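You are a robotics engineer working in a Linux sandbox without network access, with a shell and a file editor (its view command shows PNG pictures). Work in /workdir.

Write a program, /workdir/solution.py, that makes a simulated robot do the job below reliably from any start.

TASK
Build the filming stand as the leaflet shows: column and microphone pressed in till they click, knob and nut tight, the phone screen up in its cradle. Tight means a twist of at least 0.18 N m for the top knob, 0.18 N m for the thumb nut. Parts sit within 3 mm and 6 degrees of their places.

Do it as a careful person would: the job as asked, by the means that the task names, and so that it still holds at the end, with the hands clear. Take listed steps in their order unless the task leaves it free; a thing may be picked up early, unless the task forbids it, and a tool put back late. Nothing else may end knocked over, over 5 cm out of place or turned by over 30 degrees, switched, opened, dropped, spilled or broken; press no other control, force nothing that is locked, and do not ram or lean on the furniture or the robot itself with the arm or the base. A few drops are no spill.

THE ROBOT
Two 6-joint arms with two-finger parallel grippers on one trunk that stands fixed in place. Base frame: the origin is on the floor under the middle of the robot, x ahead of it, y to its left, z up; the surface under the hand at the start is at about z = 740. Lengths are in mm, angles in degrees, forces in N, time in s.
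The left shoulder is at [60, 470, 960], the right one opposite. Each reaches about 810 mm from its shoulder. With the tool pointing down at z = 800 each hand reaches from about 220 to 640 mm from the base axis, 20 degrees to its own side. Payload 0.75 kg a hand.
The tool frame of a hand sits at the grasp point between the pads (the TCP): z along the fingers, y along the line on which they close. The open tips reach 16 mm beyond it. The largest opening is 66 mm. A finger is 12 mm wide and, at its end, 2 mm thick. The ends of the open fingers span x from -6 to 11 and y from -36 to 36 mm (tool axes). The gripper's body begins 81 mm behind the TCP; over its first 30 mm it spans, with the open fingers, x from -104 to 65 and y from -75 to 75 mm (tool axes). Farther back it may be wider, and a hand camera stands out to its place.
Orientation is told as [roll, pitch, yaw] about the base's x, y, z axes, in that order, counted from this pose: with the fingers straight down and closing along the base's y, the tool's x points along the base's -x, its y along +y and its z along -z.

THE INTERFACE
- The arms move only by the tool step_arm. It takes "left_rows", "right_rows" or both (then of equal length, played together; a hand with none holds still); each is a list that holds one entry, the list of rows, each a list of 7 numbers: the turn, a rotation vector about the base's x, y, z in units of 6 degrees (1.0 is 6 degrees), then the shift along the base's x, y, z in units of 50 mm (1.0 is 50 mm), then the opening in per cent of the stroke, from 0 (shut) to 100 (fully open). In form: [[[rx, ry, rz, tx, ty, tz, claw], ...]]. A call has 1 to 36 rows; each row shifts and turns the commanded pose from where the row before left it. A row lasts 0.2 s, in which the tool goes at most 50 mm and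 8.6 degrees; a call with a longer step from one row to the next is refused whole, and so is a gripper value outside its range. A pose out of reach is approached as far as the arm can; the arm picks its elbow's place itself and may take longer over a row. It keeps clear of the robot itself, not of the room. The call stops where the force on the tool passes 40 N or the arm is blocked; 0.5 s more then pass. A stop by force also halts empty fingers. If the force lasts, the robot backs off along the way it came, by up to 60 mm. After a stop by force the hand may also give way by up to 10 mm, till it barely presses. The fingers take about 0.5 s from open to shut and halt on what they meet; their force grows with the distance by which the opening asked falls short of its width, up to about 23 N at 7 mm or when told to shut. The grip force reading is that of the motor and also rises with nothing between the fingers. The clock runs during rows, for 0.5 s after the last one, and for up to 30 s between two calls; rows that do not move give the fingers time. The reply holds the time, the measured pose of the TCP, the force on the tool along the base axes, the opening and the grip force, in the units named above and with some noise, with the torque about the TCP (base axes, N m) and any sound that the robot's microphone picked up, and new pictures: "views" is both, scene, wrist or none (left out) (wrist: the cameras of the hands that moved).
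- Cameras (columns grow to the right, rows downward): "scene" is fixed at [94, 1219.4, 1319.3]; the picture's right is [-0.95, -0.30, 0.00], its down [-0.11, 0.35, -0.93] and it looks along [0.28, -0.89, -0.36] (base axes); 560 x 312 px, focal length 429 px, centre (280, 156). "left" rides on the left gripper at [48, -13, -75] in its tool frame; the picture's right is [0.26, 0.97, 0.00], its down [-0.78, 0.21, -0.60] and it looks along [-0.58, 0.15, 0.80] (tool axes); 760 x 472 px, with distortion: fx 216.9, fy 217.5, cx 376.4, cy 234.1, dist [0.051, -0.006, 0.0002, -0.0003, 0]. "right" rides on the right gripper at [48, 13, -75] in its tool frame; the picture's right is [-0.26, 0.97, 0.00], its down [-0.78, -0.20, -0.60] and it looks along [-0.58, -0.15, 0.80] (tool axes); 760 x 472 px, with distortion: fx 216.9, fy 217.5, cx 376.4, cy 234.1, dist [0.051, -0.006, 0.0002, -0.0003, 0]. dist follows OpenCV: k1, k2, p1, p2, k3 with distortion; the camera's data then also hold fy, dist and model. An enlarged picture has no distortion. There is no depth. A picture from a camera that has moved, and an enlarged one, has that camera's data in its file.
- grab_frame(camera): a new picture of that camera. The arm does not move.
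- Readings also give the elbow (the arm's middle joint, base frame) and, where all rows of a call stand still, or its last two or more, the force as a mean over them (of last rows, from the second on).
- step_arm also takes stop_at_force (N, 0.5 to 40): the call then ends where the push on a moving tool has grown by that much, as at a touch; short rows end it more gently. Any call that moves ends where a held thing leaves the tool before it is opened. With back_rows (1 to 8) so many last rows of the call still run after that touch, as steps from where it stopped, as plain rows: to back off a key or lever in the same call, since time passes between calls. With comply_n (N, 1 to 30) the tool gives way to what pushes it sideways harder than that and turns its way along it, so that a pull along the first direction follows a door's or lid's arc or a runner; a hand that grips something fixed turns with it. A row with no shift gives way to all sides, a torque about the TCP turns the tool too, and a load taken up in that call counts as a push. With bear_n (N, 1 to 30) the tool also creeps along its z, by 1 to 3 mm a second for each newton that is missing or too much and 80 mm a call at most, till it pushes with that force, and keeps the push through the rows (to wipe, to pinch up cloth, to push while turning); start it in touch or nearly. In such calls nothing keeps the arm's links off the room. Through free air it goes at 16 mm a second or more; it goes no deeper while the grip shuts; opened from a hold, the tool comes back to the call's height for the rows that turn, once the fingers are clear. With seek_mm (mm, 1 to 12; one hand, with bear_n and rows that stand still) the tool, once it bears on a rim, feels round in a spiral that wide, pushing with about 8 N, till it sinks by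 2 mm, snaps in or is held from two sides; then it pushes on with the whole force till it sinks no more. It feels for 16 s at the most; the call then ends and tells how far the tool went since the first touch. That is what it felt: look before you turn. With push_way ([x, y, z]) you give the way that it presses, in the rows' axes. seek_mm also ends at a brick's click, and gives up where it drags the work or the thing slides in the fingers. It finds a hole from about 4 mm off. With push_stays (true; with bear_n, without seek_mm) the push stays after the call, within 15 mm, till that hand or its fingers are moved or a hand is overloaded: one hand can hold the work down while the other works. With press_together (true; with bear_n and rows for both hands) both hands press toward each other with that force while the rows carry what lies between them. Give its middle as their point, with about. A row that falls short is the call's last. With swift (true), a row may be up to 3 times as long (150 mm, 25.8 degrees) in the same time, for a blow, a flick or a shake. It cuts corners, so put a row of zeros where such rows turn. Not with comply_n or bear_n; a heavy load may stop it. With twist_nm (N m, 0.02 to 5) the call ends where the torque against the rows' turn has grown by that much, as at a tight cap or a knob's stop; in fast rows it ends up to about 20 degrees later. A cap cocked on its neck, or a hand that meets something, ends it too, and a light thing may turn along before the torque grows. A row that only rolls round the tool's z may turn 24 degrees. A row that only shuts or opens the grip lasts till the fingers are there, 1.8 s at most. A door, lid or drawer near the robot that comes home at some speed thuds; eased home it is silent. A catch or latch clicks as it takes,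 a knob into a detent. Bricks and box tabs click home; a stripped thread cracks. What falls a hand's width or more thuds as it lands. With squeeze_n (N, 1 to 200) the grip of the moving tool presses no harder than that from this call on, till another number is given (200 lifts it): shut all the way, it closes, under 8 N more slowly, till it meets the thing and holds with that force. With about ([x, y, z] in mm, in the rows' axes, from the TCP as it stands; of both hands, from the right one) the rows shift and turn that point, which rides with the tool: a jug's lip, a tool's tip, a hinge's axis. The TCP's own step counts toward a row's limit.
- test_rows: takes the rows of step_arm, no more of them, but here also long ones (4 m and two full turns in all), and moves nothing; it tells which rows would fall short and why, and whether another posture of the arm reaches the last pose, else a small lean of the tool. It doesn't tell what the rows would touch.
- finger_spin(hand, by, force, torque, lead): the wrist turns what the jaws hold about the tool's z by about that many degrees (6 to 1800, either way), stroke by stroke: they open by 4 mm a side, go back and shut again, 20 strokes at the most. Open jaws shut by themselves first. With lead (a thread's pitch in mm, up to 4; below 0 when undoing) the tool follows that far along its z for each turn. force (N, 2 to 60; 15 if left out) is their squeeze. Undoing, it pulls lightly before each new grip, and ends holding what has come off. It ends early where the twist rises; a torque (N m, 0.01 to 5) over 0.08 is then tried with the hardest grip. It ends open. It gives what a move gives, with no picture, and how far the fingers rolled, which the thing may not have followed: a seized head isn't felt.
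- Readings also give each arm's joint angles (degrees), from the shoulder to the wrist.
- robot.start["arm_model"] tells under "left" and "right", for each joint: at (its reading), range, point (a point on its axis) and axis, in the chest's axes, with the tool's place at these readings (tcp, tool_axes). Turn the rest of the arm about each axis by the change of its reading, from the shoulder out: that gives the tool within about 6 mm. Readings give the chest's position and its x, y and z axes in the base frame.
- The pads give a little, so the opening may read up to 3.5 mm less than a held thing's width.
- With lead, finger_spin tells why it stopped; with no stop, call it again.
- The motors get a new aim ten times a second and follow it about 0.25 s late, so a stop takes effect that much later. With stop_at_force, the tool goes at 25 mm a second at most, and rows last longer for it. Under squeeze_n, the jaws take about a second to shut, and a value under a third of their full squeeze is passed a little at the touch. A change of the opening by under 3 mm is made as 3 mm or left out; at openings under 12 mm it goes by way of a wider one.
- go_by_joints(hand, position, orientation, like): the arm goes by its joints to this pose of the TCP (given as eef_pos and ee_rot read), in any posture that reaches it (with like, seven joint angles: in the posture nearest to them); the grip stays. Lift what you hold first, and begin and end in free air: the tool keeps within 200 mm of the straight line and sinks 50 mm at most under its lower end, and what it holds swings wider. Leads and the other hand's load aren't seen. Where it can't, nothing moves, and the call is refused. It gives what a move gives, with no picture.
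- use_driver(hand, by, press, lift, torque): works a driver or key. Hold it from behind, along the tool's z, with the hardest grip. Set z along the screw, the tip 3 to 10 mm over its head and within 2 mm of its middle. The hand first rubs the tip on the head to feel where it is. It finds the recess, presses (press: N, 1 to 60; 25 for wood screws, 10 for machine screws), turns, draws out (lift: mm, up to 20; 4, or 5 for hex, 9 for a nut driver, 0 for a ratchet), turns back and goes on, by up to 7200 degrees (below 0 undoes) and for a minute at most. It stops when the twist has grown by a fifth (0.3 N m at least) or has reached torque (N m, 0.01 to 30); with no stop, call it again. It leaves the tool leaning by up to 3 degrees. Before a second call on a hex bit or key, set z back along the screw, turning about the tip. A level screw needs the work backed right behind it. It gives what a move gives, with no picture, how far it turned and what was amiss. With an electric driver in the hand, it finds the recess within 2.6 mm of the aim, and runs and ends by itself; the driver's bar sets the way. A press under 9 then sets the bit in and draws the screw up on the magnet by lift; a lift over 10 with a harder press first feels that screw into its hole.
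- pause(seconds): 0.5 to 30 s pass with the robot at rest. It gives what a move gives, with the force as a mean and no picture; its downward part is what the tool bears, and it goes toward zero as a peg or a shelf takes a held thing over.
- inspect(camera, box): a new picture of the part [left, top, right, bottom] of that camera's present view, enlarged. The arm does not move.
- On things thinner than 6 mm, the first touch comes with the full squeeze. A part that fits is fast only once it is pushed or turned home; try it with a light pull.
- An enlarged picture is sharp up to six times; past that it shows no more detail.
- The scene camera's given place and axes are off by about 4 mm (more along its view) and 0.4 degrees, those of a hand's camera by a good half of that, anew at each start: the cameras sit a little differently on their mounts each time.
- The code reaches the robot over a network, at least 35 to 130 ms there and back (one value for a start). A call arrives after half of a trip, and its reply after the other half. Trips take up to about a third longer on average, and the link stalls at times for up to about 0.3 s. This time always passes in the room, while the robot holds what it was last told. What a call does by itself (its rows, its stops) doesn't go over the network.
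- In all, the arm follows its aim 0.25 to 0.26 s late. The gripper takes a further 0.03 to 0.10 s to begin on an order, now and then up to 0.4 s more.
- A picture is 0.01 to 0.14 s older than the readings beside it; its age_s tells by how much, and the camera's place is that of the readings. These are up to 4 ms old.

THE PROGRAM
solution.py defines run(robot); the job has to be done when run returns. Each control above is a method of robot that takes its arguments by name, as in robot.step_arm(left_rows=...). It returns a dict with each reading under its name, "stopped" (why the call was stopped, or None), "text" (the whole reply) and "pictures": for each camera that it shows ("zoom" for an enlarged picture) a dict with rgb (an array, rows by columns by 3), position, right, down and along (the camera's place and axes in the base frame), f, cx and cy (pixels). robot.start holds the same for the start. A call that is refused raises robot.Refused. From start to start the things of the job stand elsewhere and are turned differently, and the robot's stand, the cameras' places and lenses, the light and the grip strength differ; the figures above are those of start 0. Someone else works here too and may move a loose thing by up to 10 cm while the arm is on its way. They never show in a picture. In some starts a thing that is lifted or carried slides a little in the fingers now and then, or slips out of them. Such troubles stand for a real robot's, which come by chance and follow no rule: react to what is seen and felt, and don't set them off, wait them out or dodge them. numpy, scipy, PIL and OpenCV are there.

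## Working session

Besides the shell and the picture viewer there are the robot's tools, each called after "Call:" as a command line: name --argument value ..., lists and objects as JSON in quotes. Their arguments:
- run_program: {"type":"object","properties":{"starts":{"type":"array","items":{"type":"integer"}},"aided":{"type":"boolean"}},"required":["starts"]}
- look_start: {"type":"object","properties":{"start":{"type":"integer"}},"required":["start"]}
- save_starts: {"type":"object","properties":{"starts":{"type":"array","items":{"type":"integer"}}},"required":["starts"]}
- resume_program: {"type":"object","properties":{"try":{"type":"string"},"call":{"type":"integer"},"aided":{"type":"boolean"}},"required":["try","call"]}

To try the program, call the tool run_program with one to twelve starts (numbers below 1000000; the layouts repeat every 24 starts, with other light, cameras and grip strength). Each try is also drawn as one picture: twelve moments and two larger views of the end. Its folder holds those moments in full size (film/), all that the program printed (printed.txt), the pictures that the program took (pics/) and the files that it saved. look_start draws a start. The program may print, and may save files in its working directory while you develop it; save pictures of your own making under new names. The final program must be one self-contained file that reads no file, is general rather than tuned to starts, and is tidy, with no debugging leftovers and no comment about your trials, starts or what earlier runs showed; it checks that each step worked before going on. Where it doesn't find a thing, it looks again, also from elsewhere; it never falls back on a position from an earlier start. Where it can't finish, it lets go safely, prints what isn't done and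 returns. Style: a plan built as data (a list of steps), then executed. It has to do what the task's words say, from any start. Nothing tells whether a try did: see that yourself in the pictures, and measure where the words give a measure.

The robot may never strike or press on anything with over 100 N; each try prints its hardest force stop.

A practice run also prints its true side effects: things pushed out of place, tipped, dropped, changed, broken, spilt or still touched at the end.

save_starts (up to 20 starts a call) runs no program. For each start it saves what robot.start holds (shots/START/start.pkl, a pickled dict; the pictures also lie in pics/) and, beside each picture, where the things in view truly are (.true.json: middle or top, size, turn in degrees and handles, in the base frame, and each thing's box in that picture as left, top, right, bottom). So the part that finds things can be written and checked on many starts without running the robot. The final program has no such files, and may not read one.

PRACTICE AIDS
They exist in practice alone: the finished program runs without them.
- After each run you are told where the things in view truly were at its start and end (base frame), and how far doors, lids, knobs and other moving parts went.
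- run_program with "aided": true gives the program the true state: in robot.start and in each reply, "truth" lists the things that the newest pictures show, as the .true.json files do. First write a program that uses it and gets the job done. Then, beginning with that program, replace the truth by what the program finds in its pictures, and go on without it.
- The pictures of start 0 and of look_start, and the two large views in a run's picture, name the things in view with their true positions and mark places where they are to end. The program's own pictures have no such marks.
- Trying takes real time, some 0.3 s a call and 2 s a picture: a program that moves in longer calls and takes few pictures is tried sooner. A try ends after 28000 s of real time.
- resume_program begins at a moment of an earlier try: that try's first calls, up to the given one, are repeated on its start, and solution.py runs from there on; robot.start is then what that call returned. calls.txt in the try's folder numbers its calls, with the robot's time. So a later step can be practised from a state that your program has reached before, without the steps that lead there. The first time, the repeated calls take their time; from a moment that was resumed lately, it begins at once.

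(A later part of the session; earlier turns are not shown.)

```bash
cd /workdir && cat src/e_arm.py src/f_mat.py
```

```text
# ---------------------------------------------------------------------------
# One arm: its readings, its calibration, its camera and its soft joints
# ---------------------------------------------------------------------------
PINCH = np.array([3.6, 0.0, 11.0])


class Trouble(Exception):
    """Something did not go as planned; the step may be tried again."""


def camera_pose(picture):
    axes = np.array([picture["right"], picture["down"], picture["along"]]).T
    return pose(picture["position"], Rotation.from_matrix(axes).as_matrix())


def orientation(angles):
    return pose(R=Rotation.from_euler("xyz", angles, degrees=True).as_matrix()) @ DOWN


class Shot:
    """Pictures from one posture of an arm, with a camera of their own that stays when the arm goes on."""

    def __init__(self, arm, views):
        self.arm, self.q, self.views = arm, arm.q, views
        self.camera = Body("camera", None, arm.camera.world)
        blinders = [Body(b.name, b.shape, inv(self.camera.T) @ b.world, self.camera) for b in arm.blinders]
        for view in views:
            view.camera, view.blinders = self.camera, blinders

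    @cached_property
    def open(self):
        """A mask of the first view at a quarter of its size: 1 where the robot doesn't hide the table."""
        view = self.views[0]
        uv = np.stack(np.meshgrid(*(np.arange(0, n, 4) for n in view.size)), -1)
        hidden = view.hidden(view.ground(uv.reshape(-1, 2)), []).reshape(uv.shape[:2])
        return cv2.erode(np.float32(~hidden), None)

    def sees(self, point):
        view = self.views[0]
        return view.inside(view.project(point), 8) and not view.hidden(point[None], [])[0]


class Lag:
    """How far the aims of soft joints must lie from where they are to be. It is learnt as the arm moves.

    Its terms: three weights that make the arm sag, then each joint's dead band, then what is left over."""
    STIFFNESS = np.radians([70, 300, 260, 58, 45, 12])

    def __init__(self):
        self.terms = np.array([16, 6, 2.1, 0.14, 0.72, 0.45, 0.2, 0.2, 0.1, 0, -0.1, 0.5, 0, -0.1, 0])
        self.doubt = np.diag([3, 1, 0.3, 0.05, 0.15, 0.12, 0.1, 0.1, 0.1, 0.1, 0.3, 0.5, 0.2, 0.2, 0.2]) ** 2

    def slopes(self, q, ways):
        sag = -weighing(q) / self.STIFFNESS[:, None]
        each = np.eye(6) + 0 * sag[..., :1]
        return np.concatenate([sag, each * np.asarray(ways)[..., None], each], -1)

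    def aim(self, q, ways=0):
        """The aims for these postures, reached with the joints going these ways (-1 to 1)."""
        return q + self.slopes(q, ways) @ self.terms

    def learn(self, aim, q, ways, gone):
        """Takes in where an aim has brought the arm in free air, so many degrees from where it was."""
        back, slopes = np.linalg.inv(jacobian(q)), self.slopes(q, ways)
        wander = 0.25 * back[:, :3]
        self.doubt[9:, 9:] += (wander @ wander.T + np.eye(6) * 0.05 ** 2) * min(0.05 + gone / 12, 3)
        slack = 0.07 + (1 - np.abs(ways)) * (self.terms[3:9] + 0.2)
        noise = back @ np.diag([0.7] * 3 + [0.1] * 3) ** 2 @ back.T + np.diag(slack ** 2)
        surprise, spread = aim - self.aim(q, ways), slopes @ self.doubt @ slopes.T + noise
        spread *= max(1, surprise @ np.linalg.solve(spread, surprise) / 30)
        gain = self.doubt @ slopes.T @ np.linalg.inv(spread)
        self.terms = self.terms + gain @ surprise
        self.terms[3:9] = self.terms[3:9].clip(0.03)
        self.doubt -= gain @ slopes @ self.doubt

    def reload(self):
        """The hand has taken up or let go of something."""
        self.doubt[2, 2] += 0.5 ** 2


class Arm:
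    STROKE = 66.0
    # Standard deviations of the calibration's unknowns: the shoulder's pose, the joints' zeros, the camera's mount
    DOUBT = np.array([25, 25, 4, 0.7, 0.7, 3, 1.5, 0.7, 0.7, 3, 1.5, 4, 2, 2, 2, 0.25, 0.25, 0.25])

    def __init__(self, robot, side, pair):
        self.robot, self.side, self.pair = robot, side, pair
        pair.append(self)
        self.sign = 1 if side == "right" else -1
        self.signs = np.array([self.sign, 1, 1, self.sign, 1, self.sign])
        model, chest = robot.start["arm_model"][side], np.array(robot.start["chest position"])
        self.shoulder = pose(chest + model["point"][1])
        tool = pose(chest + model["tcp"], Rotation.from_matrix(np.array(model["tool_axes"]).T).as_matrix())
        self.told_mount = inv(tool) @ camera_pose(robot.start["pictures"][side])
        self.lens = View(robot.start["pictures"][side], None)
        self.hand = Body("hand", palm_shape(self.sign))
        self.camera = Body("camera", None, self.told_mount, self.hand)
        self.fingers = [Body("finger", finger_shape(s), parent=self.hand) for s in (-1, 1)]
        self.links = [Body("upper arm", UPPER_ARM_SHAPE), Body("forearm", FOREARM_SHAPE)]
        self.told_root, self.errors, self.fixes = self.shoulder, np.zeros(18), []
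        self.root, self.trim = self.shoulder, np.eye(4)
        self.held, self.clicks, self.lag = None, 0, Lag()
        self.read(robot.start)
        self.aim, self.opening = self.q.copy(), self.width

    @property
    def other(self):
        return next(arm for arm in self.pair if arm is not self)

    @property
    def bodies(self):
        return [self.hand, *self.fingers, *self.links]

    @property
    def blinders(self):
        """The robot's bodies that may hide something from this arm's camera."""
        return self.fingers + self.other.bodies

    # Readings and calibration

    def read(self, reply):
        self.width, self.force = reply[self.side + "_width"], np.array(reply[self.side + "_contact_force"])
        self.q = np.delete(reply[self.side + "_joint angles"], 2) * self.signs
        self.refine(shifted(orientation(reply[self.side + "_ee_rot"]), reply[self.side + "_eef_pos"]), 0.1)

    def refine(self, tool, turn_noise):
        """Sharpens the joint readings by a reading of the tool's pose and moves the arm's bodies there."""
        J, weights = jacobian(self.q), 1 / np.array([0.07] * 3 + [turn_noise] * 3) ** 2
        miss = gap(self.shoulder @ tool_pose(self.q), tool)
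        self.q = self.q + np.linalg.solve(J.T @ (J * weights[:, None]) + np.eye(6) / 0.2 ** 2, J.T @ (weights * miss))
        self.update()

    def update(self):
        chain = self.frames(self.q)
        self.links[0].T, self.links[1].T, self.hand.T = chain[1], chain[2], chain[-1]
        for finger, s in zip(self.fingers, (-1, 1)):
            finger.T = pose(Y * s * self.width / 2)

    def frames(self, q):
        *joints, tool = frames(np.asarray(q) + self.errors[6:12])
        return [self.root @ T for T in joints + [tool @ self.trim]]

    def joints(self, T):
        """The readings at which the tool truly is at T."""
        return joints_for(inv(self.root) @ T @ inv(self.trim)) - self.errors[6:12]

    def movers(self, q, opening, load=None):
        """The arm's shapes with their poses in these postures; load is a shape with its pose in the hand."""
        chain = self.frames(np.atleast_2d(q))
        parts = [(self.hand.shape, np.eye(4))] + ([load] if load else [])
        parts += [(finger.shape, pose(Y * s * opening / 2)) for finger, s in zip(self.fingers, (-1, 1))]
        return [(shape, chain[-1] @ T) for shape, T in parts] + [(FOREARM_SHAPE, chain[2])]

    @property
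    def load(self):
        return self.held and (self.held.shape, self.held.T)

    def camera_at(self, q, errors):
        return nudged(self.told_root, errors[:6]) @ tool_pose(q + errors[6:12]) @ nudged(self.told_mount, errors[12:])

    def camera_slopes(self, q):
        here = self.camera_at(q, self.errors)
        return np.stack([gap(here, self.camera_at(q, self.errors + 0.01 * step)) * 100 for step in np.eye(18)], -1)

    def calibrate(self):
        """Finds the errors that explain where the camera was seen to be: fixes of readings, pose and covariance."""
        for _ in range(4):
            H = np.diag(1 / self.DOUBT ** 2)
            g = -H @ self.errors
            if self.fixes:
                q, seen, spread = map(np.array, zip(*self.fixes))
                weights = np.linalg.inv(spread + np.diag([0.3] * 3 + [0.08] * 3) ** 2)
                slopes, miss = self.camera_slopes(q), gap(self.camera_at(q, self.errors), seen)
                weights /= 1 + np.einsum("ni,nij,nj->n", miss, weights, miss)[:, None, None] / 100 * (_ > 1)
                H = H + np.einsum("nia,nij,njb->ab", slopes, weights, slopes)
                g = g + np.einsum("nia,nij,nj->a", slopes, weights, miss)
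            self.errors = self.errors + np.linalg.solve(H, g)
        self.root, self.camera.T = nudged(self.told_root, self.errors[:6]), nudged(self.told_mount, self.errors[12:])
        self.trim = np.eye(4)
        self.update()

    def keep_trim(self):
        """Takes the hand's pose, as a fit has left it, for true till the next long move."""
        self.trim = self.trim @ inv(self.frames(self.q)[-1]) @ self.hand.T

    # Pictures

    def picture(self, points=None):
        """The camera's whole view, or an enlarged one of these points."""
        if points is None:
            picture = self.robot.grab_frame(camera=self.side)["pictures"][self.side]
        else:
            size = self.lens.size
            uv = self.lens.pixels(apply(inv(self.camera.world), points)).clip(0, size)
            half = size / 2 * np.clip((np.ptp(uv, axis=0) / size).max() + 0.03, 1 / 6, 0.95)
            middle = ((uv.min(0) + uv.max(0)) / 2).clip(half, size - half)
            box = [int(v) for v in (*(middle - half), *(middle + half))]
            picture = self.robot.inspect(camera=self.side, box=box)["pictures"]["zoom"]
        self.refine(camera_pose(picture) @ inv(self.told_mount), 0.02)
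        view = View(picture, self.camera)
        view.blinders = self.blinders
        return view

    # Motion

    def call(self, method, **arguments):
        reply = getattr(self.robot, method)(**arguments)
        for arm in self.pair:
            arm.read(reply)
        self.clicks += len(re.findall("snap|click", "".join(re.findall("heard:.*", reply["text"]))))
        return reply

    def sync(self):
        """In free air: gives the arm an aim that is known exactly, a little over where it is."""
        aim = self.lag.aim(self.q) - (0, 3, 0, 0, 0, 0)
        T = self.shoulder @ tool_pose(aim)
        angles = Rotation.from_matrix((T @ DOWN)[:3, :3]).as_euler("xyz", degrees=True)
        with suppress(self.robot.Refused):
            reply = self.call("go_by_joints", hand=self.side, position=T[:3, 3].tolist(), orientation=angles.tolist(),
                              like=np.insert(aim * self.signs, 2, 0).tolist())
            self.aim = self.q.copy() if reply["stopped"] else aim

    def send(self, aims, openings=None, **options):
        """Plays these joint aims, a row each."""
        poses = tool_pose(np.vstack([self.aim, aims]))
        openings = np.broadcast_to(self.opening if openings is None else openings, len(poses) - 1)
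        rows = []
        for step, opening in zip(gap(poses[:-1], poses[1:]), openings):
            n = int(max(norm(step[:3]) / 48, norm(step[3:]) / 8.3)) + 1
            rows += [[*(step[3:] / 6 / n).tolist(), *(step[:3] / 50 / n).tolist(),
                      float(np.clip(100 * opening / self.STROKE, 0, 100))]] * n
        self.opening = float(openings[-1])
        for start in range(0, len(rows), 36):
            reply = self.call("step_arm", **{self.side + "_rows": [rows[start:start + 36]]}, **options)
            if reply["stopped"]:
                self.aim = self.q.copy()
                raise Trouble(f"the {self.side} arm was stopped ({reply['stopped']})")
        self.aim = np.array(aims[-1])

    def follow(self, path, free=True, **options):
        """Goes through these postures, a row each. In free air the lag is learnt."""
        start = self.q
        ways = np.clip(np.diff(np.vstack([start, path]), axis=0) / 0.04, -1, 1)
        aims = self.lag.aim(path, ways)
        self.send(np.vstack([aims, aims[-1]]), **options)
        if free:
            self.lag.learn(self.aim, self.q, ways[-1], norm((self.q - start) * (1, 1, 1, 0.5, 0.5, 0.2)))

    def line(self, goal, pace):
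        """Postures on the straight way to a pose, at so many millimetres a row."""
        step = gap(self.hand.T, goal)
        return self.joints(between(self.hand.T, goal, int(max(norm(step[:3]) / pace, norm(step[3:]) / 5)) + 1))

    def glide(self, goal, pace=12.0, free=True):
        path = self.line(goal, pace)
        if leeway(path).min() < -4:
            raise Trouble(f"the {self.side} arm can't reach that far")
        self.follow(path, free)

    def settle(self, goal, tolerance, tries, way=Z):
        """Comes to a pose afresh from that way till the tool lies within the tolerance across it; returns the miss."""
        q = self.joints(goal)
        run_up, least = self.joints(shifted(goal, 6 * way)) - q, np.array([0.15, 0.35, 0.4, 0.35, 0.35, 0.3])
        outward = np.where(way @ self.root[:3, :3] @ jacobian(q)[:3] < 0, -1, 1)
        run_up = np.where(np.abs(run_up) < least, outward * least, run_up)
        if leeway(np.array([q, q + run_up])).min() < -4:
            raise Trouble(f"the {self.side} arm can't reach that far")
        for _ in range(tries):
            self.follow(q + np.outer((1, 1, 0.5, 0), run_up))
            miss = apply(self.hand.T, PINCH) - apply(goal, PINCH)
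            note("  try", miss, self.q - q, np.sign(run_up), q.round())
            if norm(np.cross(miss, way)) < tolerance and abs(miss @ way) < 1.6:
                break
        return miss

    def push(self, q, force=0 * Z, torque=0 * Z):
        """How far beyond a posture the aim must lie for the fingertips to exert this force and torque."""
        J, R = jacobian(q + self.errors[6:12]), self.root[:3, :3]
        torque = torque + np.cross(self.hand.T[:3, :3] @ PINCH / 1000, force)
        return (np.degrees(J[:3].T @ (force @ R)) / 1000 + J[3:].T @ (torque @ R)) / Lag.STIFFNESS

    def grip(self, opening):
        self.send([self.aim], opening)
# ---------------------------------------------------------------------------
# Finding the mat, which gives the world its frame and the arms their calibration
# ---------------------------------------------------------------------------
MAT_OUTLINE, MAT_GRID = Body("mat", mat_shape(False)), Body("mat", mat_shape(True))


def tones(rgb):
    """Brightness, blueness and redness, as logarithms."""
    r, g, b = np.moveaxis(np.log(np.asarray(rgb, np.float32) + 12), -1, 0)
    return np.stack([(r + g + b) / 3, b - r, (r + b) / 2 - g], -1)


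def blue_and_wood(view):
    """Which pixels have the colour of the mat, and which that of the table."""
    light, blue, red = np.moveaxis(tones(cv2.GaussianBlur(view.rgb, (0, 0), 1)), -1, 0)
    least = np.interp(view.rgb.max(2), (215, 250), (0.22, 0.06))
    plain = (np.abs(blue) < 1.0) & (np.abs(red) < 0.14) & (light > 3.9)
    return plain & (blue > least), plain & (blue < -least)


def align_with_mat(views, slopes, spread):
    """The unknowns that lay the views' blue pixels on the mat and their wood beside it, and how well they do.

    slopes: for each view, how its camera moves with the unknowns; spread: their covariance."""
    sights, factor = [], np.linalg.cholesky(spread)
    for view, slope in zip(views, slopes):
        uv = np.stack(np.meshgrid(*(np.arange(2, n, 6) for n in view.size)), -1).reshape(-1, 2)
        blue, wood = (mask[uv[:, 1], uv[:, 0]] for mask in blue_and_wood(view))
        keep = (np.abs(view.ground(uv)[:, :2]) < MAT_HALF + 120).all(1) & (blue | wood)
        sights.append((view.camera.place, view.rays(uv)[keep], blue[keep], slope @ factor))

    def chances(x, softness):
        result = []
        for eye, rays, blue, slope in sights:
            step = slope @ x
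            turned, eye = rays @ turn(step[3:]).T, eye + step[:3]
            beyond = np.abs(eye[:2] - turned[:, :2] * (eye[2] / np.minimum(turned[:, 2:], -0.02))) - MAT_HALF
            result.append(0.5 + np.where(blue, -0.47, 0.47) * np.tanh(np.maximum(*beyond.T) / softness))
        return np.concatenate(result)

    x = np.zeros(len(spread))
    for softness in (20, 7, 3):
        x = minimize(lambda x: x @ x / 2 - 0.2 * np.log(chances(x, softness)).sum(), x, method="BFGS",
                     options={"gtol": 0.1, "maxiter": 30}).x
    blue = np.concatenate([sight[2] for sight in sights])
    return factor @ x, float((chances(x, 3)[blue] > 0.5).sum() / (blue.sum() + 30))


def mat_in(picture):
    """The mat's pose in the robot's frame, roughly; None if the picture doesn't show it."""
    view = View(picture, Body("camera", None, camera_pose(picture)))
    grid = np.stack(np.meshgrid(np.arange(150, 900, 5), np.arange(-800, 800, 5), [MAT_HEIGHT]), -1)[:, :, 0]
    uv = view.project(grid)
    blue = view.sample(blue_and_wood(view)[0].astype(np.float32), uv)
    score = cv2.blur(np.where(view.inside(uv), blue - 0.1, 0), (60, 160), borderType=cv2.BORDER_CONSTANT)
    mat = pose(grid[np.unravel_index(score.argmax(), score.shape)])
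    view.camera.T = inv(mat) @ camera_pose(picture)
    lever = np.vstack([np.radians(np.cross(Z, view.camera.place))[:, None], Z[:, None]])
    step, share = align_with_mat([view], [np.eye(6)], np.diag([30, 40, 2, 0.15, 0.15, 0.15]) ** 2 + 9 * lever @ lever.T)
    seen = camera_pose(picture) @ inv(nudged(view.camera.T, step))
    return pose((*seen[:2, 3], MAT_HEIGHT), spin(2, yaw_of(seen))) if share > 0.4 else None


def calibrate_on_mat(arm, shots):
    """Calibrates an arm by the mat's edges and grid; returns how many of its shots agree with the result."""
    for shot in shots:
        shot.camera.T = arm.camera_at(shot.q, arm.errors)
    arm.errors = arm.errors + align_with_mat([shot.views[0] for shot in shots],
                                             [arm.camera_slopes(shot.q) for shot in shots], np.diag(arm.DOUBT ** 2))[0]
    for radii in ((8, 5, 3, 2, 1), (4, 2, 1)):
        arm.fixes = []
        for shot in shots:
            shot.camera.T = arm.camera_at(shot.q, arm.errors)
            share = fit(shot.views, [MAT_GRID], {shot.camera: [5] * 3 + [1] * 3}, [], radii)[MAT_GRID][0]
            if share > 0.1:
                arm.fixes.append((shot.q, shot.camera.T, 4 * shot.camera.doubt))
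        arm.calibrate()
    return sum(norm(gap(arm.camera_at(q, arm.errors), T)[:3]) < 2 for q, T, _ in arm.fixes)
```

```bash
cd /workdir && cat src/g_room.py src/h_search.py
```

```text
# ---------------------------------------------------------------------------
# The room: what stands where, and ways through it
# ---------------------------------------------------------------------------
def cheapest(costs, surcharge, slack=0.0, most=None):
    """The index of the least cost plus surcharge(index), which is dear to reckon; None if all are infinite.

    One that is within slack of the least will do, and so will the best of the most likely ones."""
    least, choice = np.inf, None
    for i in np.argsort(costs)[:most]:
        if not costs[i] + slack < least:
            break
        total = costs[i] + surcharge(i)
        if total < least:
            least, choice = total, i
    return choice


def crowding(room, least, ample, price):
    """The cost of so little room: nothing where it is ample, the price at the least, infinite below that."""
    return np.where(room >= least, price * ((ample - np.minimum(room, ample)) / (ample - least)) ** 2, np.inf)


def strain(q):
    """The cost of a posture: infinite out of reach, and rising near the joints' limits."""
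    room = np.minimum(q - JOINT_LOW, JOINT_HIGH - q) / (10, 10, 14, 40, 16, 25)
    return np.where(leeway(q) > 0, 20 * (np.maximum(1 - room, 0) ** 2).sum(-1), np.inf)


def travel_length(a, b):
    """About how many millimetres the hand's parts go from one posture to another."""
    return np.linalg.norm((a - b) * (8, 8, 7, 4, 4, 3), axis=-1)


class Room:
    # Ways out of a tight place: so far up, toward the shoulder and back along the tool
    LIFTS = ((0, 0, 0), (40, 0, 0), (10, 0, 50), (90, 20, 0), (70, 20, 70), (160, 60, 0), (140, 40, 90), (250, 130, 0),
             (320, 240, 0))

    def __init__(self, arms):
        self.arms = arms
        self.table, self.leaflet = Body("table", TABLE_SHAPE), Body("leaflet", LEAFLET_SHAPE)
        self.wall, self.stand = Body("wall", WALL_SHAPE), Body("stand", STAND_SHAPE)
        self.things, self.built = [Body("unseen", UNSEEN_SHAPE)], []

    def locate_stand(self):
        right, left = sorted(self.arms, key=lambda arm: -arm.sign)
        across = left.root[:3, 3] - right.root[:3, 3]
        T = spin(2, np.degrees(np.arctan2(-across[0], across[1])))
        self.stand.T = shifted(T, right.root[:3, 3] - apply(T, right.shoulder[:3, 3]))

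    @property
    def standing(self):
        return [body for body in self.things if all(body is not arm.held for arm in self.arms)]

    def obstacles(self, but=None):
        return [self.table, self.wall, self.leaflet, self.stand] + [body for body in self.standing if body is not but]

    def raised(self, arm, q, height, pull, back):
        """The posture with the tool drawn back, higher and nearer to the shoulder, or nearer still if it must be."""
        T = arm.frames(q)[-1] @ pose(-back * Z)
        inward = unit((arm.root[:3, 3] - T[:3, 3]) * (1, 1, 0))
        options = arm.joints(shifted(T, height * Z + np.outer(pull + np.arange(0, 300, 10), inward)))
        options = options[options[:, 2] > min(q[2], JOINT_LOW[2] + 6) - 1]
        if height == 0 or not len(options):
            return q
        lifted = np.clip(options[0], JOINT_LOW, JOINT_HIGH)
        if np.abs(lifted - q)[[3, 5]].max() > 60:
            lifted[3:] = q[3:]
        return lifted

    def route(self, arm, goal, opening):
        """Postures from the arm's own to the goal, lifted at either end as far as need be, and the room in each."""
        obstacles = self.obstacles() + arm.other.bodies + [arm.other.held] * bool(arm.other.held)
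        ends = [[self.raised(arm, q, *lift) for lift in self.LIFTS] for q in (arm.q, goal)]
        routes = [np.array([arm.q, a, b, goal]) for a in ends[0] for b in ends[1]]
        known = {}

        def leg(a, b):
            key = (a.tobytes(), b.tobytes())
            if key not in known:
                path = np.linspace(a, b, int(travel_length(a, b) / 22) + 2)
                known[key] = path, clearance(arm.movers(path, opening, arm.load), obstacles, 30)
            return known[key]

        least = min(8, leg(arm.q, arm.q)[1][0], leg(goal, goal)[1][0]) - 1.5

        def danger(i):
            total = 0
            for a, b in zip(routes[i], routes[i][1:]):
                room = leg(a, b)[1][1:]
                if room.min() < least:
                    return np.inf
                total += 0.25 * ((30 - room) ** 2).sum()
            return total

        choice = cheapest([travel_length(r[1:], r[:-1]).sum() for r in routes], danger)
        if choice is None:
            raise Trouble(f"there is no free way for the {arm.side} arm")
        legs = [leg(a, b) for a, b in zip(routes[choice], routes[choice][1:])]
        return np.vstack([path for path, _ in legs]), np.concatenate([room for _, room in legs])

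    def travel(self, arm, goal, opening=None):
        """Takes the arm to a posture: swiftly where there is room, slowly near things and at both ends."""
        opening = arm.opening if opening is None else opening
        path, room = self.route(arm, goal, arm.width if arm.held else max(opening, arm.width))
        lengths = travel_length(path[1:], path[:-1]) + 1e-3
        gone = np.concatenate([[0], np.cumsum(lengths)])
        pace = np.minimum(np.interp(room, (8, 30), (16, 55)), 16 + 0.4 * np.minimum(gone, gone[-1] - gone))
        clock = np.concatenate([[0], np.cumsum(lengths / np.minimum(pace[1:], pace[:-1]))])
        ticks = np.linspace(0, clock[-1], int(clock[-1]) + 2)[1:]
        arm.opening = opening
        arm.follow(np.stack([np.interp(ticks, clock, joint) for joint in path.T], 1))

    def vantage(self, arm, points, hiders, keep_off=(), across=None, ranges=(170, 230, 300, 380)):
        """A posture in which the arm's camera sees the points well, from across that direction if one is given.

        keep_off: shapes with their poses, which the arm must leave room for."""
        middle, mount = points.mean(0), arm.camera.T
        turns = aimed(*np.meshgrid(np.arange(0, 360, 15), np.arange(-15, 76, 15))).reshape(-1, 4, 4)
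        turns = np.vstack([turns, turns @ spin(2, 180)])
        marks = [apply(mount, unit((0, -rise, 1)) * distance) for rise in (0.3, 0.65) for distance in ranges]
        q = np.vstack([arm.q] + [arm.joints(shifted(turns, middle - apply(turns, mark))) for mark in marks])
        q = q[leeway(q) > 0]
        cameras = arm.frames(q)[-1] @ mount
        sights, local = middle - cameras[:, :3, 3], apply(inv(cameras), middle)
        distances, slant = np.linalg.norm(sights, axis=1), unit(sights)
        costs = strain(q) + np.abs(distances - ranges[0]) / 7 + np.minimum(travel_length(q, arm.q) / 50, 12)
        costs += np.where(unit(local) @ unit((0, -0.45, 1)) > 0.93, 0, np.inf) + 10 * (np.abs(q - arm.q).max(1) > 0)
        if across is None:
            costs += 80 * (1 + slant[:, 2])
        else:
            costs += 50 * (unit(slant[:, :2]) @ across[:2]) ** 2 + 60 * (slant[:, 2] + 0.55) ** 2
        obstacles = self.obstacles() + arm.other.bodies
        others = [Body("", shape, T) for shape, poses in keep_off for T in poses]

        def surcharge(i):
            unseen = hidden_from(cameras[i, :3, 3], points, hiders + arm.other.bodies).mean()
            movers = arm.movers(q[i], Arm.STROKE)
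            cost = 150 * unseen + crowding(clearance(movers, obstacles, 35), 15, 35, 30)[0]
            return cost + crowding(clearance(movers, others, 50), 25, 50, 30)[0] if np.isfinite(cost) else cost

        i = cheapest(costs, surcharge, 8, 500)
        return None if i is None else q[i]
# ---------------------------------------------------------------------------
# Finding parts
# ---------------------------------------------------------------------------
# Each paint's tones against those of the mat: means, then standard deviations
PAINTS = {
    "mat": ((-0.1, 0.0, 0.0), (0.4, 0.08, 0.03)), "wood": ((-0.1, -0.68, -0.03), (0.4, 0.15, 0.035)),
    "pale": ((0.15, -0.3, 0.02), (0.22, 0.08, 0.03)), "dark": ((-0.75, -0.23, 0.04), (0.33, 0.11, 0.03)),
    "orange": ((-0.25, -1.15, 0.03), (0.3, 0.3, 0.06)), "brass": ((-0.25, -0.95, -0.2), (0.3, 0.28, 0.07)),
    "red": ((-0.55, -1.0, 0.4), (0.35, 0.35, 0.16)),
}


def paints_in(view):
    """For each pixel, the chance of each paint."""
    if view.paints is None:
        tone, blue = tones(cv2.GaussianBlur(view.rgb, (0, 0), 0.8)), blue_and_wood(view)[0]
        tone -= np.median(tone[blue], 0) if blue.sum() > 2000 else np.float32((5.2, 0.32, -0.02))
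        odds = np.stack([(1 + (((tone - np.float32(mean)) / np.float32(spread)) ** 2).sum(-1) / 8) ** -5.5
                         for mean, spread in PAINTS.values()], -1)
        view.paints = odds / (odds.sum(-1, keepdims=True) + 0.003)
    return view.paints


def paint_at(kind, points):
    layers = KINDS[kind][0]
    return np.array([list(PAINTS).index(name) for name in layers])[np.searchsorted(list(layers.values()), points[:, 2])]


def ground_at(points, base=None):
    """The height of what a thing would rest on there."""
    height = np.interp((np.abs(points[..., :2]) - MAT_HALF).max(-1), (0, 25), (0, TABLE_LEVEL))
    if base is None:
        return height
    return np.where(np.abs((points[..., :2] - base.place[:2]) @ base.world[:2, :2]).max(-1) < 84, 11.7, height)


def resting(kind, tilts):
    """The pose in which a part so tilted lies on level ground with its middle over the origin."""
    T, shape = spin(0, tilts[0]) @ spin(1, tilts[1]), SHAPES[kind]
    return shifted(T, -np.append(apply(T, shape.middle)[:2], apply(T, shape.hull)[:, 2].min()))


def leaning(body):
    """Poses in which the body would lean over the mat's edge, if it lies on that."""
    middle = apply(body.world, body.shape.middle)
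    beyond = np.abs(middle[:2]) - MAT_HALF
    if abs(beyond.max()) > body.shape.radius + 3 or body.shape.radius > 50:
        return []
    outward = np.sign(middle) * (X, Y)[beyond.argmax()]
    return [pose(middle - Z, turn(np.cross(Z, outward) * angle)) @ pose(-middle) @ body.world for angle in (12, 25, 40)]


def paint_share(body, views, hiders):
    """How well the body's paints agree with the views."""
    skin, agreement = apply(body.world, body.shape.skin), [[0.0]]
    for view in views:
        shown = view.inside(view.project(skin)) & ~view.hidden(skin, [body] + hiders)
        if shown.any():
            chances = view.sample(paints_in(view), view.project(skin[shown])[None])[0]
            agreement.append(chances[np.arange(len(chances)), paint_at(body.name, body.shape.skin[shown])])
    return float(np.concatenate(agreement).mean())


def thinned(count, most):
    return np.linspace(0, count - 1, min(count, most)).astype(int)


class Search:
    """Finds parts in shots: first on plans of the edges and paints that the views agree on, then by a fit."""
    CELL, LAYER = 2.5, 4.0

    def __init__(self, shots, known):
        self.shots, self.known, self.layers = shots, known, {}
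        self.base = next((body for body in known if body.name == "base"), None)
        self.grid = np.stack(np.meshgrid(np.arange(-230, 320, self.CELL), np.arange(-600, 600, self.CELL),
                                         indexing="ij"), -1)
        self.ground = ground_at(self.grid, self.base)

    def layer(self, index):
        """At a height over the ground: the edges' direction (its angle doubled), then the chance of each paint."""
        if index not in self.layers:
            points = np.dstack([self.grid, self.ground + index * self.LAYER])
            total, weights = 0, 0.02
            for shot in self.shots:
                view, ray = shot.views[0], shot.camera.place - points
                uv, square = view.project(points), (ray ** 2).sum(-1)
                weight = np.minimum(300 * ray[..., 2].clip(0) / square, 1) ** 3 * view.inside(uv)
                weight = weight.astype(np.float32) * view.sample(shot.open, uv / 4)
                plan = view.sample(view.level(1), uv)
                gx, gy = (cv2.Sobel(plan, -1, *order) / 4 for order in ((0, 1), (1, 0)))
                xx, yy, xy = (gx * gx).mean(-1), (gy * gy).mean(-1), (gx * gy).mean(-1)
                edges = np.dstack([xx - yy, 2 * xy]) / (xx + yy + 0.1 ** 2)[..., None]
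                total = total + weight[..., None] * np.dstack([edges, view.sample(paints_in(view), uv)])
                weights = weights + weight
            self.layers[index] = np.moveaxis(total / weights[..., None], -1, 0).copy()
        return self.layers[index]

    def guesses(self, kind, T, count):
        """The likeliest poses for a part that rests like T, with their scores."""
        shape, back = SHAPES[kind], inv(T)
        eyes = apply(back, circle(450, 1000, n=6))
        points, tangents, kinds = shape.outline(apply(back, 1000 * Z))
        tangents = tangents @ T[:3, :3].T
        shown = np.mean([~shape.hides(points, eye, -0.35) for eye in eyes], 0) > 0.7
        chosen = np.flatnonzero(shown & (np.abs(tangents[:, 2]) < 0.4) & (kinds == STEP))
        chosen = chosen[thinned(len(chosen), 70)]
        faces = shape.skin[np.all([~shape.hides(shape.skin, eye, -0.35) for eye in eyes], 0)]
        faces = faces[np.argsort(-cKDTree(points).query(faces)[0].clip(0, 4), kind="stable")[:len(faces) // 2]]
        faces = faces[thinned(len(faces), 20)]
        marks, paints = apply(T, np.vstack([points[chosen], faces])), paint_at(kind, faces)
        layers = [self.layer(index) for index in np.round(marks[:, 2] / self.LAYER).astype(int)]
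        tinted = np.mean([layer[2 + paint] for layer, paint in zip(layers[len(chosen):], paints)], 0)
        size = int(shape.radius / self.CELL)
        cells = np.argwhere(cv2.blur(tinted, (size, size)) > 0.06)
        flat, width = cells @ (tinted.shape[1], 1), tinted.shape[1]
        period = KINDS[kind][1] if tilt_of(T) < 5 else 360
        bearings, found = np.degrees(np.arctan2(tangents[chosen, 1], tangents[chosen, 0])), []
        for yaw in np.linspace(0, period, max(1, int(period * shape.radius / 250)), endpoint=False):
            offsets = np.round(apply(spin(2, yaw), marks)[:, :2] / self.CELL).astype(int) @ (width, 1)
            edge, tint = np.zeros((2, len(cells)), np.float32)
            for layer, offset, angle in zip(layers, offsets, np.radians(2 * (bearings + yaw))):
                for channel, factor in enumerate((np.cos(angle), np.sin(angle))):
                    edge -= np.float32(factor) * layer[channel].take(flat + offset, mode="clip")
            for layer, offset, paint in zip(layers[len(chosen):], offsets[len(chosen):], paints):
                tint += layer[2 + paint].take(flat + offset, mode="clip")
            score = (edge / len(chosen)).clip(0) * (0.15 + tint / len(faces))
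            found += [(score[i], *cells[i], yaw) for i in np.argsort(-score)[:150]]
        kept = []
        for score, i, j, yaw in sorted(found, reverse=True):
            if all(np.hypot(i - a, j - b) > 4 or abs(wrap(yaw - c, period or 1)) > 25 for _, a, b, c in kept):
                kept.append((score, i, j, yaw))
                if len(kept) == count:
                    break
        return [(score, shifted(spin(2, yaw), (*self.grid[i, j], self.ground[i, j])) @ T) for score, i, j, yaw in kept]

    def overlaps(self, body):
        core = body.shape.middle + 0.7 * (body.shape.skin - body.shape.middle)
        points = apply(body.world, core)
        return any((other.shape.distance(apply(inv(other.world), points), 1) < -1).mean() > 0.25
                   for other in self.known if not other.name.endswith("rest"))

    def rate(self, body):
        """Fits the body to the nearest shots; returns its merit there."""
        middle = apply(body.world, body.shape.middle)
        shots = [shot for shot in self.shots if shot.sees(middle)]
        shots = sorted(shots, key=lambda shot: norm(shot.camera.place - middle))[:5]
        views = [next((v for v in shot.views[::-1] if v.inside(v.project(middle), 15)), shot.views[0]) for shot in shots]
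        share, count = fit(views, [body], {body: (4, 4, 3, 4, 4, 4)}, self.known, (6, 4, 2, 1))[body]
        return share * count / (count + 15) * min(1, paint_share(body, views, self.known) / 0.3)

    def find(self, kind):
        """The thing of this kind that shows best, or None."""
        usual, *others = [resting(kind, tilts) for tilts in KINDS[kind][2]]
        stands = [body.world @ pose(4 * Z) for body in self.known if body.name == kind + " rest"]
        rated = []

        def best_of(poses, count):
            bodies = [body for body in (Body(kind, SHAPES[kind], T) for T in poses) if not self.overlaps(body)]
            rated.extend((self.rate(body), body) for body in bodies[:count])
            return max(rated, key=lambda entry: entry[0], default=(0, None))

        for rests in ([usual] + [shifted(usual, 11.4 * Z)] * (kind == "phone"), others):
            guesses = sorted((guess for T in rests for guess in self.guesses(kind, T, 12)), key=lambda guess: -guess[0])
            merit, body = best_of(stands + [T for _, T in guesses], 4 + len(stands))
            if body and merit < 0.7:
                merit, body = best_of(leaning(body), 9)
            if merit > 0.55:
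                break
        return body if merit > 0.4 else None
```

```bash
cd /workdir && cat src/i_grasp.py src/j_scout.py
```

```text
# ---------------------------------------------------------------------------
# Choosing how to hold a part
# ---------------------------------------------------------------------------
# Where a part may be pinched: the point, the line of closing, the part's width there, and a cost
BITES = {
    "column": [((0, 0, z), X, 20.1, abs(z - 95) / 3) for z in (78, 95, 112)],
    "microphone": [((0, 0, 56), X, 22.6, 0), ((0, 0, 32), X, 13.7, 6)],
    "short spacer": [((0, 0, z), X, 29.6, abs(z - 30) / 3) for z in (18, 30, 43)],
    "long spacer": [((0, 0, z), X, 29.6, abs(z - 38) / 4) for z in (22, 38, 52, 64)],
    "yoke": [((0, y, 9), X, 34, abs(y) / 2.5) for y in (0, -20, 20, -40, 40, -58, 58)]
    + [((-25, y, 9), Y, 41.8, 90) for y in (-96, 96)],
    "boom": [((x, 0, 9), Y, 31.6, abs(x + 5) / 2.5) for x in (-60, -40, -20, 0, 20)],
    "washer": [((0, 0, z), X, 30, 5 * (z - 6.5)) for z in (6.5, 7.5, 8.5)],
    "weight": [((0, 0, z), X, 42, 4 * (z - 7)) for z in (7, 9, 11)],
    "knob": [((0, 0, z), X, 31.4, 2 * (z - 10)) for z in (10, 14)],
    "nut": [((0, 0, z), X, 25.5, 3 * (z - 10)) for z in (10, 13)],
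    "lamp": [((0, 0, 38.5), X, 34, 0)],
    "cradle": [((0, y, z), X, 57.4, abs(y) / 2 + 4 * (z - 6)) for y in (0, -14, 14) for z in (6, 8)],
    "phone": [((0, y, z), X, 55.2, abs(y) / 2 + 4 * (z - 6.5)) for y in (0, -14, 14) for z in (6.5, 8.5)],
}
# Where a built part may be pressed down (at a width of 0: with the tips of the shut fingers), and the tool's leans
LEANS = np.union1d(np.arange(-175, 180, 10), [0])
PRESSES = {
    "column": ([((0, 0, 46), X, 20.1, 0)], LEANS[LEANS >= 0]),
    "microphone": ([((0, 6, 85), X, 0, 0)], np.arange(60, 81, 5)),
    "base": ([((x, y, 22), axis, 0, np.hypot(x + 15, y) / 6) for x in (-58, -22) for y in (-55, -20, 20, 55)
              for axis in circle(1, 0, n=18)], np.arange(15, 76, 15)),
}
# Where on a built part another may be set down for a while, and how large that may be
LEDGES = {
    "base": ([(x, y, 11.7) for x in (-58, -30, 0) for y in (-55, -25, 0, 25, 55)], 130),
    "yoke": ([(0, y, 15.6) for y in (-96, -55, 55, 96)], 25),
    "boom": ([(x, 0, 15.6) for x in (-48,)], 25),
}
BACK_OFF, LIFT = 45.0, 40.0
HAND_HULL = np.vstack([palm_shape(1).hull, palm_shape(-1).hull, finger_shape(1).hull, finger_shape(-1).hull])


def lowest_of_hand(tools):
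    return (tools[..., 2, :3] @ HAND_HULL.T).min(-1) + tools[..., 2, 3]


class Grasps:
    """Grasps of a kind of part: the tool's poses in the part's frame, in all its symmetries, the widths and costs."""

    def __init__(self, kind, poses, widths, costs):
        self.turned = spin(2, np.arange(0, 360, KINDS[kind][1] or 10)) @ poses[:, None]
        self.widths, self.costs = np.array(widths), np.array(costs)


@cache
def grasps_of(kind, pressing=False):
    leans = {0: np.arange(0, 180, 5), 90: np.arange(0, 180, 10)}.get(KINDS[kind][1], LEANS)
    bites, leans = PRESSES[kind] if pressing else (BITES[kind], leans)
    tools = (spin(1, -leans)[:, None] @ DOWN @ spin(2, [0, 180])).reshape(-1, 4, 4) @ pose(-PINCH)
    poses = np.vstack([pose(point) @ spin(2, np.degrees(np.arctan2(*axis[:2]))) @ tools for point, axis, _, _ in bites])
    widths, costs = (np.repeat([bite[i] for bite in bites], len(tools)) for i in (2, 3))
    part = [Body(kind, SHAPES[kind], pose(z * Z)) for z in (-2, 2)]
    fingers = [(finger_shape(s), poses @ shifted(np.eye(4), np.outer(widths / 2 * s, Y))) for s in (-1, 1)]
    free = (clearance([(palm_shape(s), poses) for s in (-1, 1)], part, 3) > 0) & (clearance(fingers, part, 1) > -0.8)
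    return Grasps(kind, poses[free], widths[free], costs[free])


@dataclass
class Hold:
    """One way of holding a part at one place: the tool's pose in the part's frame, and how it comes and goes."""
    arm: Arm
    part: Body
    grasp: np.ndarray
    width: float
    opening: float
    way: np.ndarray
    postures: np.ndarray
    drop: float
    cost: float


class Holds:
    """The ways in which an arm can hold a part at a pose, carry it so high from there, and let go of it.

    drop: how far over the pose the part is let go; twist: how far the hand must be able to turn it there;
    keep_off: more bodies to keep clear of."""

    def __init__(self, room, arm, part, P, height, drop=0.0, twist=0.0, grasps=None, keep_off=()):
        self.arm, self.grasps, self.drop, self.known = arm, grasps or grasps_of(part.name), drop, {}
        self.part, self.obstacles = Body(part.name, part.shape, P), room.obstacles(part) + list(keep_off)
        self.firm = [b for b in self.obstacles if b is room.table or b in room.built or b.name.endswith("rest")]
        self.tools = shifted(P, drop * Z) @ self.grasps.turned
        moves = [pose(Z * rise) for rise in np.linspace(0, height - drop, int((height - drop) / 30) + 2)]
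        moves = list(P @ spin(2, np.arange(-twist, 0, 15)) @ inv(P)) + moves
        self.q = arm.joints(np.array(moves)[:, None, None] @ self.tools)
        smooth = np.abs(np.diff(self.q, axis=0)).max((0, 3)) < 45
        above = lowest_of_hand(self.tools) > ground_at(P[:3, 3]) - 7
        self.bounds = np.where(smooth & above, strain(self.q).max(0) + 20 * (drop > 0), np.inf)

    def danger(self, q, opening):
        """The cost of what the arm comes near in these postures. Fingers may all but touch what is firm."""
        palm, *fingers, forearm = self.arm.movers(q, opening)
        loose = [body for body in self.obstacles if body not in self.firm]
        room = np.minimum(clearance([palm, forearm], self.obstacles, 12), clearance(fingers, loose, 12))
        return crowding(room, 1, 12, 60) + crowding(clearance(fingers, self.firm, 4), 0.6, 4, 15)

    def best(self, g):
        """The best hold with this grasp, or None."""
        if g not in self.known:
            holds, costs = {}, self.bounds[g].copy()
            able = np.isfinite(costs)
            if able.any():
                costs[able] += self.danger(self.q[0, g, able], self.grasps.widths[g])

            def surcharge(s):
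                holds[s] = self.hold(g, s)
                return holds[s].cost - costs[s] if holds[s] else np.inf

            self.known[g] = holds.get(cheapest(costs, surcharge, 12))
        return self.known[g]

    def hold(self, g, s):
        arm, tool, width, q = self.arm, self.tools[g, s], self.grasps.widths[g], self.q[:, g, s]
        cost = self.bounds[g, s] + self.danger(q, width).max()
        back, up = -tool[:3, 2], Z - tool[:3, 1] * tool[2, 1]
        ways = ((unit(up + back), 0), (unit(up), 1), (back, 2)) if np.isfinite(cost) else ()
        options = [(way, min(width + spare, Arm.STROKE), price + extra)
                   for way, price in ways for spare, extra in ((20, 0), (10, 10))]
        paths = [arm.joints(shifted(tool, np.outer((0, 7, 15, 28, BACK_OFF), way))) for way, _, _ in options]
        bounds, dangers = [option[2] + strain(path).max() / 2 for option, path in zip(options, paths)], {}

        def surcharge(i):
            room = clearance(arm.movers(paths[i], options[i][1]), [self.part], 12)
            dangers[i] = np.inf if room.min() < 1 else self.danger(paths[i], options[i][1]).max() + 2 * (12 - room[-1])
            return dangers[i]

        i = cheapest(bounds, surcharge, 12)
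        if i is None:
            return None
        return Hold(arm, self.part, self.grasps.turned[g, s], width, options[i][1], options[i][0],
                    np.vstack([q, paths[i]]), self.drop, cost + bounds[i] + dangers[i])

    @cached_property
    def costs(self):
        """For each grasp, the cost of its best hold."""
        holds = [self.best(g) for g in range(len(self.bounds))]
        return self.grasps.costs + [hold.cost if hold else np.inf for hold in holds]


class Held:
    """The one way in which an arm holds what it has in its hand."""

    def __init__(self, arm):
        self.arm, self.bounds, self.costs = arm, np.zeros((1, 1)), np.zeros(1)
        self.grasps = Grasps(arm.held.name, inv(arm.held.T)[None], [arm.width + 0.8], [0])

    def best(self, _):
        return Hold(self.arm, self.arm.held, inv(self.arm.held.T), self.arm.width, 0, Z, self.arm.q[None], 0, 0)


def best_carry(*places):
    """The cost of the cheapest grasp that holds at all of these places, and its holds."""
    grasps = places[0].grasps
    bounds = grasps.costs + sum(place.bounds.min(1) for place in places)

    def total(g):
        if any(place.best(g) is None for place in places):
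            return np.inf
        return grasps.costs[g] + sum(place.best(g).cost for place in places)

    g = cheapest(bounds, lambda g: total(g) - bounds[g], 25)
    return (np.inf, None) if g is None else (total(g), [place.best(g) for place in places])


def spots_for(room, part):
    """Poses in which the part could be set down for a while, and for each whether it lies on a ledge."""
    shape, (_, period, rests) = part.shape, KINDS[part.name]
    rest = resting(part.name, rests[0])
    yaws = np.arange(0, period, 15) if period and rests[0] == (0, 0) else np.arange(0, 360, 360 if rests[0] == (0, 0) else 20)
    grid = np.stack(np.meshgrid(np.arange(-150, 121, 30), np.arange(-600, 601, 40), [0]), -1).reshape(-1, 3)
    beyond = (np.abs(grid[:, :2]) - MAT_HALF).max(1)
    places = list(grid[beyond < -max(14, shape.radius / 3)])
    places += list(grid[(beyond > shape.radius + 5) & (grid[:, 0] > shape.radius - 190)] + Z * TABLE_LEVEL)
    on_ground = len(places)
    for body in room.built:
        points, most = LEDGES.get(body.name, ([], 0))
        places += [apply(body.world, point) for point in points if shape.radius < most]
    spots = shifted(spin(2, yaws) @ rest, np.array(places)[:, None])
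    ledge = np.repeat(np.arange(len(places)) >= on_ground, len(yaws))
    spots = spots.reshape(-1, 4, 4)
    free = clearance([(shape, shifted(spots, 14 * Z))], room.obstacles(part), 13) > 12
    return spots[free], ledge[free]


def best_detour(part, picks, seats, now, then):
    """The cost of the cheapest way to a seat with a new grip at a spot between, and the holds of its first leg.

    now and then: the room as it is, and as it will be for the second leg."""
    spots, ledge = spots_for(then, part)
    free = clearance([(part.shape, shifted(spots, 14 * Z))], now.obstacles(part), 13) > 12
    spots, ledge = spots[free & (~ledge | (now is then))], ledge[free & (~ledge | (now is then))]
    rest = resting(part.name, KINDS[part.name][2][0])

    def bounds(holds):
        result = np.full(len(spots), np.inf)
        for g in np.flatnonzero(np.isfinite(holds.costs)):
            turned = holds.grasps.turned[g, ::1 + holds.grasps.turned.shape[1] // 13]
            for chosen, tools in ((ledge, turned), (~ledge, turned[lowest_of_hand(rest @ turned) > 0])):
                if chosen.any() and len(tools):
                    costs = holds.costs[g] + strain(holds.arm.joints(spots[chosen, None] @ tools)).min(1)
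                    result[chosen] = np.minimum(result[chosen], costs)
        return result

    first, second = (np.array([bounds(holds) for holds in ends] or [0 * ledge]) for ends in (picks, seats))
    neighbours = [body for body in then.obstacles(part)[1:] if body.name != "base"]
    room = clearance([(part.shape, spots)], neighbours, 70)
    extra = np.where(ledge, 30, 0.4 * (70 - room)) + np.linalg.norm(spots[:, :3, 3] - part.place, axis=1) / 40
    costs, legs = first.min(0) + second.min(0) + extra, {}

    def surcharge(i):
        total = extra[i]
        for ends, bound, room in ((seats, second, then), (picks, first, now))[not seats:]:
            end = ends[bound[:, i].argmin()]
            cost, legs[i] = best_carry(end, Holds(room, end.arm, part, spots[i], LIFT, grasps=end.grasps))
            total += cost
            if legs[i] is None:
                break
        legs[i] = total, legs[i]
        return total - costs[i]

    i = cheapest(costs, surcharge, 70, 150)
    return (np.inf, None) if i is None else legs[i]
# ---------------------------------------------------------------------------
# Looking
# ---------------------------------------------------------------------------
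PARKED = np.array([-8.0, -20.0, 105.0, 0.0, 90.0, 0.0])
# Where the right hand looks over its half of the table from: x, y, azimuth and tilt (the left one's are mirrored)
LOOKOUTS = [(-120, -260, 0, 12), (-20, -400, 75, 15), (30, -300, 140, 0), (-40, -140, -70, 5), (-150, -150, 35, 25)]
HAND_DOUBT, SEAT_DOUBT = (1.5, 1.5, 1.5, 0.25, 0.25, 0.25), (0.3, 0.3, 0.5, 0.4, 0.4, 0.8)
BASE_DOUBT, GRIP_DOUBT = (1.5, 1.5, 0.1, 0.03, 0.03, 0.6), (2, 0.6, 2, 1.5, 3, 1.5)


class Scout:
    """Keeps the room's picture of the world true."""

    def __init__(self, robot, room):
        self.robot, self.room, self.seats = robot, room, {}

    def park(self, arm):
        if np.abs(arm.q - PARKED).max() > 3:
            self.room.travel(arm, PARKED, Arm.STROKE)

    def shoot(self, arm):
        whole = arm.picture()
        return Shot(arm, [whole, arm.picture(whole.ground(np.array([(190, 10), (570, 250)])))])

    def sweep(self, arm):
        """Shots of the arm's half of the table from all its lookouts."""
        shots = []
        for x, y, azimuth, tilt in LOOKOUTS:
            T = shifted(aimed(azimuth * arm.sign, tilt), (x, y * arm.sign, 280))
            inward = unit((arm.root[:3, 3] - T[:3, 3]) * (1, 1, 0))
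            q = arm.joints(shifted(T, np.outer(np.arange(0, 300, 10), inward)))
            q[:, 4:] = q[:, 4:].clip(JOINT_LOW[4:] + 5, JOINT_HIGH[4:] - 5)
            room = clearance(arm.movers(np.nan_to_num(q), Arm.STROKE), self.room.obstacles() + arm.other.bodies, 30)
            costs = strain(q) + np.arange(len(q)) + crowding(room, 15, 30, 5)
            if np.isfinite(costs.min()):
                with suppress(Trouble):
                    self.room.travel(arm, q[costs.argmin()], Arm.STROKE)
                    shots.append(self.shoot(arm))
        self.park(arm)
        return shots

    def survey(self):
        """Finds the mat, calibrates the arms on it and finds the parts."""
        room, mat = self.room, mat_in(self.robot.start["pictures"]["scene"])
        for arm in room.arms:
            arm.sync()
        if mat is None:
            raise Trouble("the mat is nowhere to be seen")
        for arm in room.arms:
            arm.told_root = inv(mat) @ arm.shoulder
            arm.calibrate()
        room.locate_stand()
        shots = []
        for arm in room.arms:
            for _ in range(3):
                own = self.sweep(arm)
                if calibrate_on_mat(arm, own) >= 3:
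                    break
            else:
                raise Trouble(f"the {arm.side} camera doesn't show the mat clearly")
            shots += own
        room.locate_stand()
        room.things = []
        self.stock_up(shots)
        room.built = [body for body in room.things if body.name == "base"]

    def stock_up(self, shots):
        """Seeks in these shots the things that are not known yet."""
        things = self.room.things
        search = Search(shots, things)
        for kind in KINDS:
            for _ in range(max(1, sum(step.part == kind and step.action == "fit" for step in PLAN)) - sum(body.name == kind for body in things)):
                things += filter(None, [search.find(kind)])

    def look_at(self, arm, part):
        """Measures a standing part afresh; returns whether it is still about where it was."""
        view, before = arm.picture(apply(part.world, part.shape.hull * 1.15)), part.T
        share, count = fit([view], [part], {part: (3, 3, 1, 1, 1, 3)}, self.room.things, (5, 3, 1.5, 1))[part]
        self.last = share, count, gap(before, part.T)
        if share > 0.4 and count > 20:
            return True
        part.T = before
        return False

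    def look_at_load(self, arm, radii=(4, 2, 1)):
        part = arm.held
        view = arm.picture(apply(part.world, part.shape.hull * 1.1))
        return fit([view], [part], {part: GRIP_DOUBT}, self.room.things, radii)[part]

    def study(self, arms, host, mouth, span, radii=(3, 1.5, 0.8)):
        """Measures, by the cameras of these arms, how the held part lies to its host around the mouth."""
        room, base = self.room, self.room.built[0]
        held = [arm.held for arm in arms if arm.held]
        points = mouth + span * np.vstack([circle(1, -0.5, n=8), circle(1, 1, n=8)])
        views = [arm.picture(points) for arm in arms] + [arm.picture() for arm in arms if len(arms) == 1]
        free = {base: BASE_DOUBT, **{arm.hand: HAND_DOUBT for arm in arms}, **{part: GRIP_DOUBT for part in held}}
        near = [body for body in room.built if body.shape.distance(apply(inv(body.world), mouth[None]), 200)[0] < 2 * span]
        free.update({body: SEAT_DOUBT for body in set(host.chain() + near) - {base}})
        scores = fit(views, held + near, free, room.things, radii, self.seats)
        for arm in arms:
            arm.keep_trim()
        return scores
```

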